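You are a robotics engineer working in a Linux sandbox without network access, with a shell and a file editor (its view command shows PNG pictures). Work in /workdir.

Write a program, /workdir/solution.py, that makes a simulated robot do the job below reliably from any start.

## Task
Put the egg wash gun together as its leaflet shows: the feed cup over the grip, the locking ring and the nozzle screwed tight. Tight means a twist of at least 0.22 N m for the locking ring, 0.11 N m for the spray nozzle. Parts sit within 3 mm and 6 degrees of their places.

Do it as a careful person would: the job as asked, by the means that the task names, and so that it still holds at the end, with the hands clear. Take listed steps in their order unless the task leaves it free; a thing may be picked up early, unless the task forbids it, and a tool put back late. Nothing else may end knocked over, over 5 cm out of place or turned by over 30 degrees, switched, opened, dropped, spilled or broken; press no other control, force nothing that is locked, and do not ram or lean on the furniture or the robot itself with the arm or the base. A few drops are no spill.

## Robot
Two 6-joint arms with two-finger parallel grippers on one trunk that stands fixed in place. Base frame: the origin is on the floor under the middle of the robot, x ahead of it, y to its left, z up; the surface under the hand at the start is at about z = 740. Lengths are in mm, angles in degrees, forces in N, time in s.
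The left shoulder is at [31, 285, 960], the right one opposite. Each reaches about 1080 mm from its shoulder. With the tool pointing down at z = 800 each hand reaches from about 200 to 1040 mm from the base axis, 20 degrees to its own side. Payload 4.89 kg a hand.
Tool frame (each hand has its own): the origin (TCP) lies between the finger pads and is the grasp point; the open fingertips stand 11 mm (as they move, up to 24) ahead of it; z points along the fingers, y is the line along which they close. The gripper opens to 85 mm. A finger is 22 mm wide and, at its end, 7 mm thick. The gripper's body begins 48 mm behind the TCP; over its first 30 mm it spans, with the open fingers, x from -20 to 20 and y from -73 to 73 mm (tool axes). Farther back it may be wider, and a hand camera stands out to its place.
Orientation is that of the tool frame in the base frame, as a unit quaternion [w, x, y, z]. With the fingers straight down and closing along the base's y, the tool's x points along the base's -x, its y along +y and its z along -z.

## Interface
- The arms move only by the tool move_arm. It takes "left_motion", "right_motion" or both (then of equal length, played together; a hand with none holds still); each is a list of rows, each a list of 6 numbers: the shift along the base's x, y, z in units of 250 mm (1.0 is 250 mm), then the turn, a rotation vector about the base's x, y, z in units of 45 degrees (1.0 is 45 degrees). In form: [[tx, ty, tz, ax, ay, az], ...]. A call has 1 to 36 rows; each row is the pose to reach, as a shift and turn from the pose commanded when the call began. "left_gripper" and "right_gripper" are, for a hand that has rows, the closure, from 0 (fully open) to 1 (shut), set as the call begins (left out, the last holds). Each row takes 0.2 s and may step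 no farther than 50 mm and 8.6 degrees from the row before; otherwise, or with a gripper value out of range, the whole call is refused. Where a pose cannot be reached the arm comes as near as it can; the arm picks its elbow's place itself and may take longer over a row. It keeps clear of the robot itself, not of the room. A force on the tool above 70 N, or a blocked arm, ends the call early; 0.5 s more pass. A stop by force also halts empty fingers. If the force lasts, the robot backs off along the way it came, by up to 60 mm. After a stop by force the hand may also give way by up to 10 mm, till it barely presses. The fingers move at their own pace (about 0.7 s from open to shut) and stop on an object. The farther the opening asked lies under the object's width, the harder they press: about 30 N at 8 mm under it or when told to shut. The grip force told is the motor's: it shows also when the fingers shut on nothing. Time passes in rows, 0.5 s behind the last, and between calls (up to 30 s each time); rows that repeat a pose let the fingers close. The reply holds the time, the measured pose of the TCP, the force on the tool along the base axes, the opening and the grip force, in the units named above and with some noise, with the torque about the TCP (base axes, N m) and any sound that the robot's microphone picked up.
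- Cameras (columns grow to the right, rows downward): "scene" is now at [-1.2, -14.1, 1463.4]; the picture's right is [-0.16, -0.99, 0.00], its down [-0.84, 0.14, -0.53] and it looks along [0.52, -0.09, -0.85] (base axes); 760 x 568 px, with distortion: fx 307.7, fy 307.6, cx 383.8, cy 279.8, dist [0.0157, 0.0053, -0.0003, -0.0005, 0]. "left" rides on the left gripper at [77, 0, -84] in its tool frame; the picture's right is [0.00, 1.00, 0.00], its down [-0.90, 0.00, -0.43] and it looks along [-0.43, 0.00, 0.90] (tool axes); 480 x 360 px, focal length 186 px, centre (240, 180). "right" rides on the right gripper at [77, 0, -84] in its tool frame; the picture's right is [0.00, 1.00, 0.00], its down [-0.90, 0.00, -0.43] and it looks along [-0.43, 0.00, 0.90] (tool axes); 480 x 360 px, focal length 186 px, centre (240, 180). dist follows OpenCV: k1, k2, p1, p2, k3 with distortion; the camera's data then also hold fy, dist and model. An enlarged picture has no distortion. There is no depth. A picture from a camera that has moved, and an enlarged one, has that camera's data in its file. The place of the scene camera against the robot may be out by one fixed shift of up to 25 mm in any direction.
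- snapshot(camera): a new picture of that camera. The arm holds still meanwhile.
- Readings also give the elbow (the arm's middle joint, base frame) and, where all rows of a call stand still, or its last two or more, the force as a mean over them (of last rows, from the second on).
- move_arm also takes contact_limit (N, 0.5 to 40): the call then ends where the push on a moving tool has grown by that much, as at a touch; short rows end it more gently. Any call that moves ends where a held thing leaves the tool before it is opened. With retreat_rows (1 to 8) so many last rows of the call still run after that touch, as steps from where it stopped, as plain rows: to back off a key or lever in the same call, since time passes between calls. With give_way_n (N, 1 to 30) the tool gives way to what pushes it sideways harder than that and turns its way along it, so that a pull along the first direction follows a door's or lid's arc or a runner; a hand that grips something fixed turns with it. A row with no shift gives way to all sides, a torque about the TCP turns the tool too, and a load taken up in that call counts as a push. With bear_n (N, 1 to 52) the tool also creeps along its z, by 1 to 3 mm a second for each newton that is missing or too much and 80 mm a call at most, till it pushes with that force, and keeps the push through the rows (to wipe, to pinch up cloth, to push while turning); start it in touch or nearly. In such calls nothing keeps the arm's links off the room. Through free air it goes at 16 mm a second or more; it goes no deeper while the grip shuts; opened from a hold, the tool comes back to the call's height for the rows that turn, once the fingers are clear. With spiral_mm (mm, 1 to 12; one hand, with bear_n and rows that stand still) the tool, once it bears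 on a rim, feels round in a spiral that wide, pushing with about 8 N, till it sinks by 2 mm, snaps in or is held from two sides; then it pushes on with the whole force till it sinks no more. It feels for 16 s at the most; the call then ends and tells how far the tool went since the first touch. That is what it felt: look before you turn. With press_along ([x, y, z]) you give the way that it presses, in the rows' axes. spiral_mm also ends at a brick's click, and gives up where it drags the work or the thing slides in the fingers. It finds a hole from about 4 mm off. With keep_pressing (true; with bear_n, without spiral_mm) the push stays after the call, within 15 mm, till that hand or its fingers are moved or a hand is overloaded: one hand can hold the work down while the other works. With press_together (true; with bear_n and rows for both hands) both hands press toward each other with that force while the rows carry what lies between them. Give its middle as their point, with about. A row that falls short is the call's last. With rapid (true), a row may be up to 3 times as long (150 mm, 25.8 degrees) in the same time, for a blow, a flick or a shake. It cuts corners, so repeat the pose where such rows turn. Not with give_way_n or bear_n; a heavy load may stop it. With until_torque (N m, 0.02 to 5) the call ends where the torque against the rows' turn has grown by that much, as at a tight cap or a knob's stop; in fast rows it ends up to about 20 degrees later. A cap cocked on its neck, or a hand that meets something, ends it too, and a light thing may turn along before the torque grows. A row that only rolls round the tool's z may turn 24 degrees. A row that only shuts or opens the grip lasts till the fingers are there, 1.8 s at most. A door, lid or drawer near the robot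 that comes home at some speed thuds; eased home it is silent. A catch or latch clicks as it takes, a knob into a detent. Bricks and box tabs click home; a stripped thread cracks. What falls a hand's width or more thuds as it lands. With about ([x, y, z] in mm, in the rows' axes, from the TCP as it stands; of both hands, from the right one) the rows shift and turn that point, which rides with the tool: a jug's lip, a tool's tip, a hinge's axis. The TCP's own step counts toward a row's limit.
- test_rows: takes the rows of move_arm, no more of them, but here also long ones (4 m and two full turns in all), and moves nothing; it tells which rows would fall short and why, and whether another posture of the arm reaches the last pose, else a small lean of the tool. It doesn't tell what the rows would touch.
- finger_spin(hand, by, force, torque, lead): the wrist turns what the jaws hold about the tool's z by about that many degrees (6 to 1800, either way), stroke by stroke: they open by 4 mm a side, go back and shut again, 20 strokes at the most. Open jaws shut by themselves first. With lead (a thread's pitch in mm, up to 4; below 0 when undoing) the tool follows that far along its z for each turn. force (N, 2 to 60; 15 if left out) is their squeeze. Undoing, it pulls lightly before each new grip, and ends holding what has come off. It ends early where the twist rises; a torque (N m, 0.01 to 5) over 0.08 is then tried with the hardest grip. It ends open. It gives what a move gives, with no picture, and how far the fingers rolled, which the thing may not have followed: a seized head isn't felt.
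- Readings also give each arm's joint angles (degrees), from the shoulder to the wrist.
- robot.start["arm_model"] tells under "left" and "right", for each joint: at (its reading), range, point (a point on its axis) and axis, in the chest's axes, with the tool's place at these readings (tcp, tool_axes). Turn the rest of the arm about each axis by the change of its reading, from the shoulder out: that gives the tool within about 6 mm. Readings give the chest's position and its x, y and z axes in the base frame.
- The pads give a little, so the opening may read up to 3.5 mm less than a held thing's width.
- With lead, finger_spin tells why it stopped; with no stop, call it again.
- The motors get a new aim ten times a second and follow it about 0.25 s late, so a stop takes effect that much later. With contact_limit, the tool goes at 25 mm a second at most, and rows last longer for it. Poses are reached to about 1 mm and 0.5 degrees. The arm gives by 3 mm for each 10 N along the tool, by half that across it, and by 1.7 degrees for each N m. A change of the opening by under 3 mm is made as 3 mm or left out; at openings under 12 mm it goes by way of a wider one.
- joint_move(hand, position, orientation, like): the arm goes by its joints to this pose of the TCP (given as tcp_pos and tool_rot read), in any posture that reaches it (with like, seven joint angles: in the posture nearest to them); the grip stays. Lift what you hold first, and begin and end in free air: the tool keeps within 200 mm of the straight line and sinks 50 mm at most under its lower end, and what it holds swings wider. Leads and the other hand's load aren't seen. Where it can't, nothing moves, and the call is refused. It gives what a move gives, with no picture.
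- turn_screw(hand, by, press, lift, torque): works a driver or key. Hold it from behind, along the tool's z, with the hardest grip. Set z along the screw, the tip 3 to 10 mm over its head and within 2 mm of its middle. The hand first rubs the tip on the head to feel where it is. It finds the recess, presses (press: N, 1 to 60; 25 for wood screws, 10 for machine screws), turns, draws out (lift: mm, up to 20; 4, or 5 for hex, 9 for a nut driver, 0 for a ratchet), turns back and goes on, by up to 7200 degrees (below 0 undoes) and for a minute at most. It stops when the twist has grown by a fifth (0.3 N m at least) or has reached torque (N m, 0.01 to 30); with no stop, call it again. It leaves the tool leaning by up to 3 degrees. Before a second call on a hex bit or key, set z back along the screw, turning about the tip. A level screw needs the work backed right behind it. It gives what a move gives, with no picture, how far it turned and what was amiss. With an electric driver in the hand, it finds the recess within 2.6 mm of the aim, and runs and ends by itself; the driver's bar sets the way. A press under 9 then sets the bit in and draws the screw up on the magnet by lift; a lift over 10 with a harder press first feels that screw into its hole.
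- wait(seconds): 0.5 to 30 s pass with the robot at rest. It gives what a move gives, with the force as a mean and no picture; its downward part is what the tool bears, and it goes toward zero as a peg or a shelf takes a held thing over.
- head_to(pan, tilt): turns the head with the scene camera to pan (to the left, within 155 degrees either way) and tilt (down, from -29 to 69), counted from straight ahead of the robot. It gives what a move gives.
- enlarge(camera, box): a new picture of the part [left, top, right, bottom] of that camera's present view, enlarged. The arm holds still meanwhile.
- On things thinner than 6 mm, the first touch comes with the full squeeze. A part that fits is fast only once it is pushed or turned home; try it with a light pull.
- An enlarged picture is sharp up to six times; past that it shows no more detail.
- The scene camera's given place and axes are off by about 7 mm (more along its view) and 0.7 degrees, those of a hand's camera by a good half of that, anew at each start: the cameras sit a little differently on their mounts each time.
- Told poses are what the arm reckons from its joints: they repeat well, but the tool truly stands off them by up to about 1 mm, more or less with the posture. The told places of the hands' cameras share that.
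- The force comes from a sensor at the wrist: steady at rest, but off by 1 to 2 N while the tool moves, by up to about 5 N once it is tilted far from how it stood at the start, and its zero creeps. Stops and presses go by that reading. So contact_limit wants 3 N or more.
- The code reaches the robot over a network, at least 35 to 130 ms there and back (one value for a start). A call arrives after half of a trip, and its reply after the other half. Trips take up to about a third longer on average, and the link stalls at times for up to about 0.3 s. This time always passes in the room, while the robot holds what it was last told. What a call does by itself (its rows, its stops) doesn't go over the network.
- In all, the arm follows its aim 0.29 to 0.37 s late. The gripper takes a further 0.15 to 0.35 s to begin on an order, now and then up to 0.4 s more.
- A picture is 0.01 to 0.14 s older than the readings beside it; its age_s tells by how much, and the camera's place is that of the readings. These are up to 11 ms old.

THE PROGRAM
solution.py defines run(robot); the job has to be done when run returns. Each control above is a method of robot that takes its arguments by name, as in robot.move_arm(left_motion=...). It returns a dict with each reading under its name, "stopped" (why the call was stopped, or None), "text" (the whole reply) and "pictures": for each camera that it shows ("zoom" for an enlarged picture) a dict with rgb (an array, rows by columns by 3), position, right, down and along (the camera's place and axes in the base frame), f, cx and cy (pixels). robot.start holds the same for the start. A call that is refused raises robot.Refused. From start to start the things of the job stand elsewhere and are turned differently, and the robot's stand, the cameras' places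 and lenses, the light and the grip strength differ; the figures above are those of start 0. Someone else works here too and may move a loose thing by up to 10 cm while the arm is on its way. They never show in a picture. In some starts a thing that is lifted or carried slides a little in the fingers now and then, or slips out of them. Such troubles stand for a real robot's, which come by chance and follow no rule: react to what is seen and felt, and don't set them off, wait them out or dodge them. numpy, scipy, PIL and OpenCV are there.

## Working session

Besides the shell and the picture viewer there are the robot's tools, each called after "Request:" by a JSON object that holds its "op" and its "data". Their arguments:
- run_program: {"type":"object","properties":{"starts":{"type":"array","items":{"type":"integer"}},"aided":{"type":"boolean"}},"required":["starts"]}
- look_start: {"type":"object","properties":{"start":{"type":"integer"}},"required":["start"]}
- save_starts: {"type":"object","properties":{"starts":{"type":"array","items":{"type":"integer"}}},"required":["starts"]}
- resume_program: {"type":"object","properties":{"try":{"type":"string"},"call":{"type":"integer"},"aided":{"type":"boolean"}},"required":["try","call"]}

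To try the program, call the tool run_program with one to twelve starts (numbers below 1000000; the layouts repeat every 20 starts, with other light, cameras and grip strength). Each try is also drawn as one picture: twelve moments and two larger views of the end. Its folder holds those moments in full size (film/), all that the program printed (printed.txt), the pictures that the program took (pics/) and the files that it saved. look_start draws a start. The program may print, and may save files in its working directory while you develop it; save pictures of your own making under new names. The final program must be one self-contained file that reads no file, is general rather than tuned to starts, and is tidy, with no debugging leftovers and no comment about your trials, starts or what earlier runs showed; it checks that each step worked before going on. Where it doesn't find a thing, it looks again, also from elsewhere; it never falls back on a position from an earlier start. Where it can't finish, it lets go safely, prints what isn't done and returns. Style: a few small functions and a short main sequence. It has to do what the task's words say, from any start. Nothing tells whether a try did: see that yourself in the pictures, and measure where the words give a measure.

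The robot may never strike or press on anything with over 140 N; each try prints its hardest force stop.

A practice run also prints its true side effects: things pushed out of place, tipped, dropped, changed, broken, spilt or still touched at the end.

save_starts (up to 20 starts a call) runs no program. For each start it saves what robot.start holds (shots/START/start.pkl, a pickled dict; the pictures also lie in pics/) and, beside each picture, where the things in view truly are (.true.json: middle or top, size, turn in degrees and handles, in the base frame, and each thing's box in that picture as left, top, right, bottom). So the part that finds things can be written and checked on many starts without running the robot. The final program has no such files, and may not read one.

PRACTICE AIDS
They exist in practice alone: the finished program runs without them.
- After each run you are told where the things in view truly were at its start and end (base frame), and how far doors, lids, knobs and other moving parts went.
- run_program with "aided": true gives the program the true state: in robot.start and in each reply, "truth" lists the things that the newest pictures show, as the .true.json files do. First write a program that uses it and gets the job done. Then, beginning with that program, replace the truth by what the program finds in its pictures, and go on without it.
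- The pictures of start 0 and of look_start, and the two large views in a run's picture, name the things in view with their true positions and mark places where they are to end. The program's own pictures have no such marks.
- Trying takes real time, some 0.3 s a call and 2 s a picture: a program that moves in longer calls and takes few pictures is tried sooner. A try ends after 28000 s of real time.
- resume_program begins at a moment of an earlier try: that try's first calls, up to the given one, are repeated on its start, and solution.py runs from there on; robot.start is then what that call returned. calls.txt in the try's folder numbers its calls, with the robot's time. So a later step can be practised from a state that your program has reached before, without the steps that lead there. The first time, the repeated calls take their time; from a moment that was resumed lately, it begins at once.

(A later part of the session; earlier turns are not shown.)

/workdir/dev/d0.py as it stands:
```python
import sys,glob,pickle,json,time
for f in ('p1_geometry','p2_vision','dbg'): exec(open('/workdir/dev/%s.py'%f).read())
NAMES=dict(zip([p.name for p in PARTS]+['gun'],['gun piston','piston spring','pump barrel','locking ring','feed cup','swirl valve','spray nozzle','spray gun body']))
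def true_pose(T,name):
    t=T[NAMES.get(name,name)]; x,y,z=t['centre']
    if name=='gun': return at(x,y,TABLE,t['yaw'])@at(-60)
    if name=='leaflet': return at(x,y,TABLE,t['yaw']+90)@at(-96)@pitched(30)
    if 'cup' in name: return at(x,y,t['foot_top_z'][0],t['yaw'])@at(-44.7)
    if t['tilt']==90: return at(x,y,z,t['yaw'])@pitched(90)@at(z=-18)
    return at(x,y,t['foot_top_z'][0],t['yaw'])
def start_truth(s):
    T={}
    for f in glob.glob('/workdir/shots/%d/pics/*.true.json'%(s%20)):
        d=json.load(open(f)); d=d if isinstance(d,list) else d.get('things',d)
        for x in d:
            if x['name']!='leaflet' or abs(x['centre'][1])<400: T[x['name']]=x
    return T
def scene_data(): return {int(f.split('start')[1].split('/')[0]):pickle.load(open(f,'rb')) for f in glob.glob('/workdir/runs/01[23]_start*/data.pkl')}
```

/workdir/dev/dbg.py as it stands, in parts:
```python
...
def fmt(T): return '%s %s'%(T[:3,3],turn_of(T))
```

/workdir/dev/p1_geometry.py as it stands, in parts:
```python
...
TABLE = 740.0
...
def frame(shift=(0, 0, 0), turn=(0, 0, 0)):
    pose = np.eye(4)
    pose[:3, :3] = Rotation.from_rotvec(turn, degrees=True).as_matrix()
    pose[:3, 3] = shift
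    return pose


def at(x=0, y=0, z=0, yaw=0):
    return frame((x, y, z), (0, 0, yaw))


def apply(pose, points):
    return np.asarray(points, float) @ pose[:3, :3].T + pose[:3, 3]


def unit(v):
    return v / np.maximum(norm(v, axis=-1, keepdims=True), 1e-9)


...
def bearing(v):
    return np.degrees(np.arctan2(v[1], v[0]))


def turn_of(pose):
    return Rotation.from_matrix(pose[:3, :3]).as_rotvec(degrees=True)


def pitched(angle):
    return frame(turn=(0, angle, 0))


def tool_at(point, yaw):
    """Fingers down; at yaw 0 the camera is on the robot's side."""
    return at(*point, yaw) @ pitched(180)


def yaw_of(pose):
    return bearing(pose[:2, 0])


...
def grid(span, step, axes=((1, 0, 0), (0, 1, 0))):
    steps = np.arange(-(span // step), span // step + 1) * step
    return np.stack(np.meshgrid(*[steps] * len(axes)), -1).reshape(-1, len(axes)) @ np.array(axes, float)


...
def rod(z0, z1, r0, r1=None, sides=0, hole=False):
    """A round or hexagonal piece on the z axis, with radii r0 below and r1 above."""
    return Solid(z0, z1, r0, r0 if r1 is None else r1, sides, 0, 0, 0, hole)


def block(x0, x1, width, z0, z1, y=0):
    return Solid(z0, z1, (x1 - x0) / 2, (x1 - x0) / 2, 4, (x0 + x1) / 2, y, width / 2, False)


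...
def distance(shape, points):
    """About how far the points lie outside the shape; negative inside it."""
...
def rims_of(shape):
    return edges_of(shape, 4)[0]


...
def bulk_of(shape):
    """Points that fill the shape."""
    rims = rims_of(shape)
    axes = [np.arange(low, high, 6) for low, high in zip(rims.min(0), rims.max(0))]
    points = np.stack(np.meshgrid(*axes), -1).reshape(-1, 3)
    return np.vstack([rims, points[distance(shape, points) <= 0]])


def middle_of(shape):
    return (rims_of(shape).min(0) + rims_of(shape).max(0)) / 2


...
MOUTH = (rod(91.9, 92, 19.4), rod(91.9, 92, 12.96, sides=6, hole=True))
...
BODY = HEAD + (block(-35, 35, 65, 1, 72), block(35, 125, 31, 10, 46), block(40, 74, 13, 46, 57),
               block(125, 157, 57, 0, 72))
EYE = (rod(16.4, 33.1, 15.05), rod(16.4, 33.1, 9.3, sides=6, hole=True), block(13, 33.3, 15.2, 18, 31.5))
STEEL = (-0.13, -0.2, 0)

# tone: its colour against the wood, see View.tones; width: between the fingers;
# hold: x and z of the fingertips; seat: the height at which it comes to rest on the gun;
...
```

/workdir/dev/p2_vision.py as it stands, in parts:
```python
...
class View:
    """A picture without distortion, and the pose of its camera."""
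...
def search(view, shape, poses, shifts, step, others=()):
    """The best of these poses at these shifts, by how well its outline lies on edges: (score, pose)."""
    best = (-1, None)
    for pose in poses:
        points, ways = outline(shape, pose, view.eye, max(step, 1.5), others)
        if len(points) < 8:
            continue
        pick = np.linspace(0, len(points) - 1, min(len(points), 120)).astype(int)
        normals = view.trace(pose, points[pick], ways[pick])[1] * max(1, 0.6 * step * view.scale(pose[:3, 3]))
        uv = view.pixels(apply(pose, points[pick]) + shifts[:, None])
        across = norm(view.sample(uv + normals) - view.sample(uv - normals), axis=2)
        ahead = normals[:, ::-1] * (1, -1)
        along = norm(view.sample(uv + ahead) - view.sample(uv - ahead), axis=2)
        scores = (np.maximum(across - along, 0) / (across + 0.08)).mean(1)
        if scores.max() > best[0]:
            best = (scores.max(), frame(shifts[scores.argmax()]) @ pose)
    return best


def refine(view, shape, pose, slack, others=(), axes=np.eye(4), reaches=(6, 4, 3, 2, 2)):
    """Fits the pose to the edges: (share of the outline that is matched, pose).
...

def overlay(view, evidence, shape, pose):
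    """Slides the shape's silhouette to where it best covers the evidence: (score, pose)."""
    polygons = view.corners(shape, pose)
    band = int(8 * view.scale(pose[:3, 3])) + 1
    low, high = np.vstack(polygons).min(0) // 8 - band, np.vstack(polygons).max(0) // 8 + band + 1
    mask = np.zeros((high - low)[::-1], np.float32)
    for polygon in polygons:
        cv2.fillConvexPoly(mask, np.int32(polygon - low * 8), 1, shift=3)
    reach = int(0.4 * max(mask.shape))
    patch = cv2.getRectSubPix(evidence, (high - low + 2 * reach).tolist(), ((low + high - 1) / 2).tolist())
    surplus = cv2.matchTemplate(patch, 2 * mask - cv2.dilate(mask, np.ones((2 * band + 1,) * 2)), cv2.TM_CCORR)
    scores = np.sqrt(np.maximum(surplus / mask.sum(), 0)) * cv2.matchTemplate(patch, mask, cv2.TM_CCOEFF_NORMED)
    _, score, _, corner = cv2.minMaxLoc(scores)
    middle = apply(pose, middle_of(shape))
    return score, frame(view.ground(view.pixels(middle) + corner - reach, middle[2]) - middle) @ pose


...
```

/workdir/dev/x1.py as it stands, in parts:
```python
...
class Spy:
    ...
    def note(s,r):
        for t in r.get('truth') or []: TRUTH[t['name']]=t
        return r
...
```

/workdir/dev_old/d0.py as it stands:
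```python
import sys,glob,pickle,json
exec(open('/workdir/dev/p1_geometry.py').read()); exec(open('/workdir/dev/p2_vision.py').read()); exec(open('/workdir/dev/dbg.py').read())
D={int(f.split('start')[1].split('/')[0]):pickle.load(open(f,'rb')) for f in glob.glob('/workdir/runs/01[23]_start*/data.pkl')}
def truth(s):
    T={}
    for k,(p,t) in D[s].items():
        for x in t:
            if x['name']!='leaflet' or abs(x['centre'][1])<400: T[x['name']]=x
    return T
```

```bash
cd /workdir && python3 - <<'E'
s=open('dev/p1_geometry.py').read()
s=s[:s.index('# tone: its colour')]+'''# tone: its colour against the wood, see View.tones; width: between the fingers; hold: x and z of the fingertips;
# loose: its height on the gun when it is let go; seat: its final height; period: of its yaw (15 if it is round);
# pitch, twist: of its thread, in mm and N m.
Thing = namedtuple("Thing", "name shape tone width hold loose seat period pitch twist", defaults=(0, 0, 0, 0, 15, 0, 0))
GUN = Thing("gun", BODY, (-0.7, 0.25, -0.15), period=360)
LEAFLET = Thing("leaflet", (block(0, 7, 420, 0, 306),), (-0.17, -0.22, 0.15))
PISTON = Thing("piston", (rod(0, 4.4, 10), rod(4.4, 50.4, 4), rod(50.4, 52.5, 4, 2.85)), STEEL, 8, (0, 32), 66.2, 66.2)
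SPRING = Thing("spring", (rod(0, 20, 7.2), rod(0, 20, 5.8, hole=True)), STEEL, 14.4, (0, 7), 89, 70.6)
BARREL = Thing("pump barrel", (
    rod(0, 15.5, 11, sides=6), rod(15.5, 19.8, 17), rod(19.8, 38.7, 12), rod(38.7, 57.8, 9.05, sides=6),
    rod(57.8, 59.3, 9.05, 7.75, sides=6), rod(59.3, 71.2, 7.75), rod(71.2, 72.2, 7.75, 6.8),
    rod(68.3, 72.2, 5.3, hole=True)), (0.3, 0.7, -0.2), 18, (0, 42), 76.5, 76.5, 60)
RING = Thing("locking ring", (
    rod(0, 20.4, 24.9), rod(20.4, 21.6, 24.9, 23.85), rod(18, 21.6, 12.6, hole=True), rod(0, 18, 20.3, hole=True)),
    (-0.14, -0.24, -0.28), 49.8, (0, 6), 85.7, 79.7, pitch=2, twist=0.22)
CUP = Thing("feed cup", EYE + (block(33.3, 42, 49, 0.5, 49.5), block(42, 102, 46, 2, 48)),
            (-0.55, -0.7, -0.1), 49, (66, 14), 99, 99, 360)
VALVE = Thing("swirl valve", (rod(0, 4.3, 3.9), rod(4.3, 14.6, 6.4), rod(14.6, 16.8, 6.4, 4.6)),
              (0.8, -0.05, -0.16), 12.8, (0, 6.5), 144.3, 144.3)
NOZZLE = Thing("spray nozzle", (
    rod(0, 23.1, 13.9), rod(23.1, 34.4, 13.9, 4), rod(34.4, 35.8, 4, 3.5), rod(0, 2, 9.7, 8.2, hole=True),
    rod(2, 24, 8.2, hole=True)), STEEL, 27.8, (0, 5), 143, 138, pitch=1.5, twist=0.11)
PARTS = (PISTON, SPRING, BARREL, RING, CUP, VALVE, NOZZLE)


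@lru_cache(None)
def standing(thing):
    return [at(yaw=yaw) for yaw in range(0, thing.period if thing.period > 15 else 1, 6)]


@lru_cache(None)
def lying(thing):
    """The poses in which it rests on its side."""
    rims = rims_of(tuple(s for s in thing.shape if not s.hole))
    side = max((pitched(tilt) for tilt in range(85, 105)), key=lambda pose: apply(pose, rims - rims.mean(0))[:, 2].min())
    return [at(z=-apply(side, rims)[:, 2].min(), yaw=yaw) @ side for yaw in range(0, 360, 15)]
'''
open('dev/p1_geometry.py','w').write(s)
s=open('dev/p2_vision.py').read()
s=s.replace(' * MIX)',' / 2)')
s=s.replace('''

def overlay(''','''

def fit(view, shape, pose, span, turn, others=()):
    """Fits a shape that rests within span mm and turn degrees of the pose: (match, pose)."""
    middle = apply(pose, middle_of(shape))
    poses = [at(*middle, yaw) @ frame(-middle) @ pose for yaw in grid(turn, 3, [[1]])[:, 0]]
    pose = search(view, shape, poses, grid(span, 0.8), 0.8, others)[1] if span else pose
    match, pose = refine(view, shape, pose, (3, 3, 0, 0, 0, min(turn, 3)), others)
    blocks = tuple(s for s in shape if s.sides == 4)
    if not blocks:
        return match, pose
    exact = tuple(s for s in shape if s not in blocks)
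    return refine(view, exact, pose, (1, 1, 0, 0, 0, 0.3), [*others, (blocks, pose)])


def overlay(''')
s=s.replace("    best = (-1, None)\n","    best = (-1, poses[0])\n")
open('dev/p2_vision.py','w').write(s)
E
cat > dev/p3_hand.py <<'E'


# ---------------------------------------------------------------- the hands

class Failed(Exception):
    """A step did not work."""


CAMERA = np.array([[0, -0.902, -0.431, 77], [1, 0, 0, 0], [0, -0.431, 0.902, -84], [0, 0, 0, 1]])
WRIST = (block(-20, 20, 80, -100, -48), rod(-200, -98, 38), rod(-300, -200, 50),
         block(-55, -30, 36, -123, -83), block(35, 99, 44, -120, -83))


def fingertips(opening):
    """How far the fingertips stand ahead of the TCP."""
    return 24.3 - 13.3 * (max(opening - 5, 0) / 80) ** 2.2


def fingers(opening):
    """The shape of the fingers and their links, in the tool frame."""
    tip, side = fingertips(opening), opening / 2
    return tuple(solid for way in (1, -1) for solid in (
        block(-11, 11, 7, tip - 38, tip, way * (side + 3.5)), block(-11, 11, 8, tip - 38, tip - 6, way * (side + 10)),
        block(-17, 17, 30, tip - 62, tip - 40, way * (side + 18)),
        block(-20, 20, 20, -95, tip - 62, way * (55 + opening / 10))))


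class Hand:
    """One arm with its gripper and its camera."""

    def __init__(self, robot, name):
        self.robot, self.name = robot, name
        self.side = 1 if name == "left" else -1
        self.shoulder = np.add(robot.start["arm_model"][name]["point"][0], robot.start["chest position"])
        self.mount = np.eye(4)  # the camera's true pose against its told one
        self.read(robot.start)
        self.aim = self.pose

    def read(self, reply):
        w, x, y, z = reply[self.name + "_tool_rot"]
        self.pose = frame(reply[self.name + "_tcp_pos"], Rotation.from_quat([x, y, z, w]).as_rotvec(True))
        self.opening = reply[self.name + "_opening"]
        self.twist = reply[self.name + "_wrist_torque"][2]
        return reply

    def wrist(self, point, z):
        """For a tool at this point with this z: the axes of the two joints before the last, and where they meet."""
        out = (point - 242 * z - self.shoulder)[:2]
        across = at(yaw=bearing(out) + self.side * np.degrees(np.arcsin(134 / max(norm(out), 150))))[:3, 1]
        outward = unit(np.cross(z, across))
        return across, outward, point - 242 * z - 100 * outward

    def roll(self, tool):
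        """The angle of the last joint."""
        outward = self.wrist(tool[:3, 3], tool[:3, 2])[1]
        return np.degrees(np.arctan2(np.cross(outward, tool[:3, 0]) @ tool[:3, 2], -outward @ tool[:3, 0]))

    def rolled(self, point, z=(0, 0, -1), roll=0):
        """The tool's pose at this point with this z and this angle of the last joint."""
        tool, z = frame(point), unit(np.array(z, float))
        x = -self.wrist(tool[:3, 3], z)[1]
        tool[:3, :3] = np.c_[x, np.cross(z, x), z]
        return tool @ at(yaw=-roll)

    def reaches(self, tool):
        across, _, joint = self.wrist(tool[:3, 3], tool[:3, 2])
        out, up = np.cross(joint - self.shoulder, across)[2], (joint - self.shoulder)[2]
        return out > 150 and 260 < np.hypot(out, up) < 795 and abs(across @ tool[:3, 2]) < 0.85 \
            and abs(self.roll(tool)) < 171

    def gap(self, tool, opening, points):
        """How far the hand at this pose stays from the points and from the table."""
        across, _, joint = self.wrist(tool[:3, 3], tool[:3, 2])
        housings = joint + np.outer((0, 127), self.side * across)
        return min(distance(WRIST + fingers(opening), apply(inv(tool), points)).min(),
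                   norm(points[::5, None] - housings, axis=2).min() - 70,
                   apply(tool, rims_of(WRIST))[:, 2].min() - TABLE - 5, joint[2] - TABLE - 80)

    def path(self, start, goal, step=40):
        """Poses along a straight line, with the last joint kept within its range."""
        ends = [np.r_[tool[:3, 3], tool[:3, 2], self.roll(tool)] for tool in (start, goal)]

        def line(n):
            return [self.rolled(s[:3], s[3:6], s[6]) for s in np.linspace(*ends, n + 1)]

        rough = line(10)
        turn = max(norm(turn_of(b @ inv(a))) for a, b in zip(rough, rough[1:])) * 10
        return line(int(max(norm(goal[:3, 3] - start[:3, 3]) / step, turn / 7.5)) + 1)[1:]

    def play(self, poses, **options):
        """Plays the poses; returns why the arm stopped, if it did."""
        for first in range(0, len(poses), 22):
            batch = poses[first:first + 22]
            rows = [[*(p - self.aim)[:3, 3] / 250, *turn_of(p @ inv(self.aim)) / 45] for p in batch]
            reply = self.read(self.robot.move_arm(**{self.name + "_motion": np.array(rows).tolist()}, **options))
            self.aim = batch[-1]
            if reply["stopped"] or norm((self.pose - self.aim)[:3, 3]) > 12:
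                self.aim = self.pose
                return reply["stopped"] or "the arm fell short"
        return None

    def move(self, *goals):
        poses = [self.aim]
        for goal in goals:
            if np.abs(goal - poses[-1]).max() > 1e-3:
                poses += self.path(poses[-1], goal) + [goal] * 2
        stopped = self.play(poses[1:])
        if stopped:
            raise Failed(stopped)

    def feel(self, goal, step=5):
        """Goes slowly to the goal, or until it touches something."""
        return self.play(self.path(self.aim, goal, step) + [goal] * 2, contact_limit=6)

    def travel(self, goal, height):
        """Up to this height, across, and down to the goal."""
        self.move(*(at(z=max(0, height - tool[2, 3])) @ tool for tool in (self.aim, goal)), goal)

    def grip(self, opening):
        self.play([self.aim] * 2, **{self.name + "_gripper": float(np.clip(1 - opening / 85, 0, 1))})

    def look(self, point, size):
        """An enlarged picture whose height spans about this size around the point."""
        q = apply(inv(self.pose @ CAMERA @ self.mount), point)
        half = np.array([4, 3]) * np.clip(round(186 * size / q[2] / 6), 10, 60)
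        middle = np.clip(np.round((240, 180) + 186 * q[:2] / q[2]), half, (480, 360) - half)
        reply = self.robot.enlarge(camera=self.name, box=[int(v) for v in (*middle - half, *middle + half)])
        view = View(reply["pictures"]["zoom"], self.mount)
        view.tool = view.told @ inv(CAMERA)
        return view

    def calibrate(self, gun):
        """Finds how the camera sits on the hand from six views of the gun's mouth; returns the gun's pose."""
        mouth, views, seen = apply(gun, (0, 0, 92)), [], []
        for roll, height, back in ((0, 190, -30), (-70, 190, 20), (-70, 70, 0), (0, 70, 0), (70, 70, 0), (70, 150, -70)):
            tool = self.rolled(mouth + (0, 0, height), roll=roll) @ at(back)
            self.move(self.within_reach(tool))
            view = self.look(mouth, 75)
            poses = [frame(unit(view.eye - mouth) * depth) @ gun for depth in range(-18, 19, 3)]
            match, pose = refine(view, MOUTH, search(view, MOUTH, poses, grid(16, 0.8), 0.8)[1], (5, 5, 5, 0, 0, 3))
            note("cal", self.name, match, pose)  # dev
            if match < 0.6:
                raise Failed("the gun's mouth was not where it had been")
            views.append(view)
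            seen.append(apply(inv(view.pose) @ pose, (0, 0, 92)))

        def errors(x):
            expected = [apply(inv(v.told @ frame(x[:3], x[3:6])), (x[6], x[7], mouth[2])) for v in views]
            misses = [(*(e[:2] - s[:2] * e[2] / s[2]), 0.3 * (e[2] - s[2])) for e, s in zip(expected, seen)]
            return np.r_[np.ravel(misses), 0.2 * x[3:6]]

        best = least_squares(errors, np.r_[np.zeros(6), mouth[:2]], loss="soft_l1", f_scale=0.2)
        note("mount", best.x, np.abs(best.fun).max())  # dev
        if np.abs(best.fun).max() > 1:
            raise Failed("the gun moved while it was being measured")
        self.mount = frame(best.x[:3], best.x[3:6])
        return at(*best.x[6:], TABLE, yaw_of(pose))

    def within_reach(self, tool):
        """The pose, or the nearest one that the arm reaches on the line to its shoulder."""
        way = np.r_[unit((tool[:3, 3] - self.shoulder)[:2]), 0]
        for shift in sorted(range(-300, 200, 10), key=abs):
            if self.reaches(frame(way * shift) @ tool):
                return frame(way * shift) @ tool
        raise Failed("a place is out of reach")
E
cat > dev/t1.py <<'E'
exec(open('/workdir/dev/d0.py').read()); exec(open('/workdir/dev/p3_hand.py').read())
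class R: start=pickle.load(open('/workdir/shots/0/start.pkl','rb'))
for n in ('left','right'):
    h=Hand(R,n); print(h.shoulder,h.roll(h.pose),R.start[n+'_joint angles'],h.wrist(h.pose[:3,3],h.pose[:3,2]),h.reaches(h.pose))
    T=tool_at((500,50,900),40)@pitched(30); print(np.abs(h.rolled(T[:3,3],T[:3,2],h.roll(T))-T).max())
    t=time.time(); P=h.path(h.pose,T); print(len(P),time.time()-t,max(norm(turn_of(b@inv(a))) for a,b in zip(P,P[1:])))
for p in PARTS: print(p.name,fmt(lying(p)[0]),len(bulk_of(p.shape)))
print(len(bulk_of(BODY)),len(bulk_of(LEAFLET.shape)))
E
python3 dev/t1.py
```

```text
[ 60.  420.  959.8] 11.941328600332502 [11.9, 16.7, 0.0, 86.0, 102.7, 90.0, 11.9] (array([0.21, 0.98, 0.  ]), array([ 0.98, -0.21,  0.  ]), array([ 525.96,  184.49, 1280.9 ])) True
1.1102230246251565e-16
7 0.0027086734771728516 7.356414608577672
[  60.  -420.   959.8] -1.9726215002185938 [2.0, -7.5, 0.0, 102.4, 94.9, 90.0, 2.0] (array([-0.03,  1.  ,  0.  ]), array([1.  , 0.03, 0.  ]), array([ 390.36, -274.54, 1348.2 ])) True
1.1102230246251565e-16
10 0.002406597137451172 6.0252610688993835
piston [ 0.    0.   10.46] [ 0. 97.  0.] 241
spring [0.  0.  7.2] [ 0. 90.  0.] 172
pump barrel [ 0.    0.   20.18] [  0. 100.   0.] 543
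locking ring [ 0.   0.  24.9] [ 0. 90.  0.] 646
feed cup [  0.   0. 102.] [ 0. 90.  0.] 1116
swirl valve [0.  0.  6.4] [ 0. 90.  0.] 115
spray nozzle [ 0.   0.  13.9] [ 0. 90.  0.] 445
4013 7868
```

```bash
cd /workdir; ls dev; cat dev/p1_geometry.py
```

```text
F.pkl
SH.pkl
base0.py
cal1.py
cal2.py
d0.py
d1.py
d2.py
d3.py
dbg.py
e1.py
e2.py
e3.py
e4.py
e5.py
geo.py
m1.py
p1_geometry.py
p2_vision.py
p3_hand.py
t1.py
vis.py
x1.py
x2.py
x3.py
"""Puts the egg wash gun together: piston, spring, barrel, ring, cup, valve, nozzle.

Lengths are in mm, angles in degrees, and poses are 4 x 4 matrices in the base frame.
Things are found and measured by fitting the edges of simple solid models to the pictures.
"""
from collections import namedtuple
from functools import lru_cache

import cv2
import numpy as np
from numpy.linalg import inv, norm
from scipy.optimize import least_squares
from scipy.spatial.transform import Rotation

TABLE = 740.0


# ---------------------------------------------------------------- poses and shapes

def frame(shift=(0, 0, 0), turn=(0, 0, 0)):
    pose = np.eye(4)
    pose[:3, :3] = Rotation.from_rotvec(turn, degrees=True).as_matrix()
    pose[:3, 3] = shift
    return pose


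def at(x=0, y=0, z=0, yaw=0):
    return frame((x, y, z), (0, 0, yaw))


def apply(pose, points):
    return np.asarray(points, float) @ pose[:3, :3].T + pose[:3, 3]


def unit(v):
    return v / np.maximum(norm(v, axis=-1, keepdims=True), 1e-9)


def wrap(angle):
    return (angle + 180) % 360 - 180


def bearing(v):
    return np.degrees(np.arctan2(v[1], v[0]))


def turn_of(pose):
    return Rotation.from_matrix(pose[:3, :3]).as_rotvec(degrees=True)


def pitched(angle):
    return frame(turn=(0, angle, 0))


def tool_at(point, yaw):
    """Fingers down; at yaw 0 the camera is on the robot's side."""
    return at(*point, yaw) @ pitched(180)


def yaw_of(pose):
    return bearing(pose[:2, 0])


def tilt_of(pose):
    return np.degrees(np.arccos(np.clip(pose[2, 2], -1, 1)))


def ramp(value, low, high):
    return np.clip((value - low) / (high - low), 0, 1)


def grid(span, step, axes=((1, 0, 0), (0, 1, 0))):
    steps = np.arange(-(span // step), span // step + 1) * step
    return np.stack(np.meshgrid(*[steps] * len(axes)), -1).reshape(-1, len(axes)) @ np.array(axes, float)


# A shape is a tuple of solids.
Solid = namedtuple("Solid", "z0 z1 r0 r1 sides x y half_width hole")


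def rod(z0, z1, r0, r1=None, sides=0, hole=False):
    """A round or hexagonal piece on the z axis, with radii r0 below and r1 above."""
    return Solid(z0, z1, r0, r0 if r1 is None else r1, sides, 0, 0, 0, hole)


def block(x0, x1, width, z0, z1, y=0):
    return Solid(z0, z1, (x1 - x0) / 2, (x1 - x0) / 2, 4, (x0 + x1) / 2, y, width / 2, False)


def raised(shape, dz):
    return tuple(s._replace(z0=s.z0 + dz, z1=s.z1 + dz) for s in shape)


def distance(shape, points):
    """About how far the points lie outside the shape; negative inside it."""
    outer = inner = np.inf
    for s in shape:
        x, y, z = np.abs(points[..., 0] - s.x), np.abs(points[..., 1] - s.y), points[..., 2]
        r = s.r0 if s.r0 == s.r1 else s.r0 + (s.r1 - s.r0) * ramp(z, s.z0, s.z1)
        if s.sides == 4:
            side = np.maximum(x - r, y - s.half_width)
        else:
            side = (np.maximum(x, x / 2 + y * 0.866) if s.sides else np.hypot(x, y)) - r
        ends = np.maximum(s.z0 - z, z - s.z1)
        if s.hole:
            inner = np.minimum(inner, np.maximum(side, ends - 0.4))
        else:
            outer = np.minimum(outer, np.maximum(side, ends))
    return np.maximum(outer, -inner)


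def edges_of(shape, step, eye=None):
    """Points on the shape's edges, and on its silhouette from the eye, with their directions."""
    starts, ends = [], []
    for s in shape:
        if s.sides == 4:
            corners = np.array([(1, 1), (-1, 1), (-1, -1), (1, -1)]) * (1, s.half_width / s.r0)
        else:
            n = s.sides or max(12, int(6.3 * max(s.r0, s.r1) / step))
            a = (np.arange(n) + 0.5) * 2 * np.pi / n
            corners = np.c_[np.cos(a), np.sin(a)] / np.cos(np.pi / n)

        def rims(c):
            return [np.c_[c * r + (s.x, s.y), np.full(len(c), z)] for z, r in ((s.z0, s.r0), (s.z1, s.r1))]

        starts += rims(corners)
        ends += rims(np.roll(corners, 1, 0))
        if not s.sides and eye is not None:
            cosine = (s.r0 + (s.r1 - s.r0) * (eye[2] - s.z0) / (s.z1 - s.z0)) / norm(eye[:2])
            if abs(cosine) >= 1 or s.hole:
                continue
            a = np.arctan2(eye[1], eye[0]) + np.arccos(cosine) * np.array([1, -1])
            corners = np.c_[np.cos(a), np.sin(a)]
        starts.append(rims(corners)[0])
        ends.append(rims(corners)[1])
    starts, spans = np.vstack(starts), np.vstack(ends) - np.vstack(starts)
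    counts = np.maximum(1, norm(spans, axis=1) / step).astype(int)
    line = np.repeat(np.arange(len(counts)), counts)
    share = np.concatenate([(np.arange(n) + 0.5) / n for n in counts])
    points = starts[line] + spans[line] * share[:, None]
    keep = np.sort(np.unique(points.round(1), axis=0, return_index=True)[1])
    return points[keep], unit(spans[line][keep])


@lru_cache(None)
def rims_of(shape):
    return edges_of(shape, 4)[0]


@lru_cache(None)
def bulk_of(shape):
    """Points that fill the shape."""
    rims = rims_of(shape)
    axes = [np.arange(low, high, 6) for low, high in zip(rims.min(0), rims.max(0))]
    points = np.stack(np.meshgrid(*axes), -1).reshape(-1, 3)
    return np.vstack([rims, points[distance(shape, points) <= 0]])


def middle_of(shape):
    return (rims_of(shape).min(0) + rims_of(shape).max(0)) / 2


def outline(shape, pose, eye, step, others=()):
    """The edges that show from the eye, in the shape's frame. Other (shape, pose) may hide some."""
    eye = apply(inv(pose), eye)
    points, ways = edges_of(shape, step, eye)
    rays = points[:, None] + unit(eye - points)[:, None] * np.geomspace(0.3, 130, 44)[:, None]
    shows = (distance(shape, points) < 0.3) & (distance(shape, rays).min(1) > -0.08)
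    for other, other_pose in others:
        shows[shows] = distance(other, apply(inv(other_pose) @ pose, rays[shows, 6:])).min(1) > -0.08
    return points[shows], ways[shows]


# ---------------------------------------------------------------- the things of the job

MOUTH = (rod(91.9, 92, 19.4), rod(91.9, 92, 12.96, sides=6, hole=True))
HEAD = (rod(72, 77, 31), rod(77, 79, 31, 29), rod(79, 91, 20), rod(91, 92, 20, 19.4),
        rod(89.5, 92, 11.3, 12.96, sides=6, hole=True), rod(73, 89.5, 11.3, sides=6, hole=True))
BODY = HEAD + (block(-35, 35, 65, 1, 72), block(35, 125, 31, 10, 46), block(40, 74, 13, 46, 57),
               block(125, 157, 57, 0, 72))
EYE = (rod(16.4, 33.1, 15.05), rod(16.4, 33.1, 9.3, sides=6, hole=True), block(13, 33.3, 15.2, 18, 31.5))
STEEL = (-0.13, -0.2, 0)

# tone: its colour against the wood, see View.tones; width: between the fingers; hold: x and z of the fingertips;
# loose: its height on the gun when it is let go; seat: its final height; period: of its yaw (15 if it is round);
# pitch, twist: of its thread, in mm and N m.
Thing = namedtuple("Thing", "name shape tone width hold loose seat period pitch twist", defaults=(0, 0, 0, 0, 15, 0, 0))
GUN = Thing("gun", BODY, (-0.7, 0.25, -0.15), period=360)
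LEAFLET = Thing("leaflet", (block(0, 7, 420, 0, 306),), (-0.17, -0.22, 0.15))
PISTON = Thing("piston", (rod(0, 4.4, 10), rod(4.4, 50.4, 4), rod(50.4, 52.5, 4, 2.85)), STEEL, 8, (0, 32), 66.2, 66.2)
SPRING = Thing("spring", (rod(0, 20, 7.2), rod(0, 20, 5.8, hole=True)), STEEL, 14.4, (0, 7), 89, 70.6)
BARREL = Thing("pump barrel", (
    rod(0, 15.5, 11, sides=6), rod(15.5, 19.8, 17), rod(19.8, 38.7, 12), rod(38.7, 57.8, 9.05, sides=6),
    rod(57.8, 59.3, 9.05, 7.75, sides=6), rod(59.3, 71.2, 7.75), rod(71.2, 72.2, 7.75, 6.8),
    rod(68.3, 72.2, 5.3, hole=True)), (0.3, 0.7, -0.2), 18, (0, 42), 76.5, 76.5, 60)
RING = Thing("locking ring", (
    rod(0, 20.4, 24.9), rod(20.4, 21.6, 24.9, 23.85), rod(18, 21.6, 12.6, hole=True), rod(0, 18, 20.3, hole=True)),
    (-0.14, -0.24, -0.28), 49.8, (0, 6), 85.7, 79.7, pitch=2, twist=0.22)
CUP = Thing("feed cup", EYE + (block(33.3, 42, 49, 0.5, 49.5), block(42, 102, 46, 2, 48)),
            (-0.55, -0.7, -0.1), 49, (66, 14), 99, 99, 360)
VALVE = Thing("swirl valve", (rod(0, 4.3, 3.9), rod(4.3, 14.6, 6.4), rod(14.6, 16.8, 6.4, 4.6)),
              (0.8, -0.05, -0.16), 12.8, (0, 6.5), 144.3, 144.3)
NOZZLE = Thing("spray nozzle", (
    rod(0, 23.1, 13.9), rod(23.1, 34.4, 13.9, 4), rod(34.4, 35.8, 4, 3.5), rod(0, 2, 9.7, 8.2, hole=True),
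    rod(2, 24, 8.2, hole=True)), STEEL, 27.8, (0, 5), 143, 138, pitch=1.5, twist=0.11)
PARTS = (PISTON, SPRING, BARREL, RING, CUP, VALVE, NOZZLE)


@lru_cache(None)
def standing(thing):
    return [at(yaw=yaw) for yaw in range(0, thing.period if thing.period > 15 else 1, 6)]


@lru_cache(None)
def lying(thing):
    """The poses in which it rests on its side."""
    rims = rims_of(tuple(s for s in thing.shape if not s.hole))
    side = max((pitched(tilt) for tilt in range(85, 105)), key=lambda pose: apply(pose, rims - rims.mean(0))[:, 2].min())
    return [at(z=-apply(side, rims)[:, 2].min(), yaw=yaw) @ side for yaw in range(0, 360, 15)]
```

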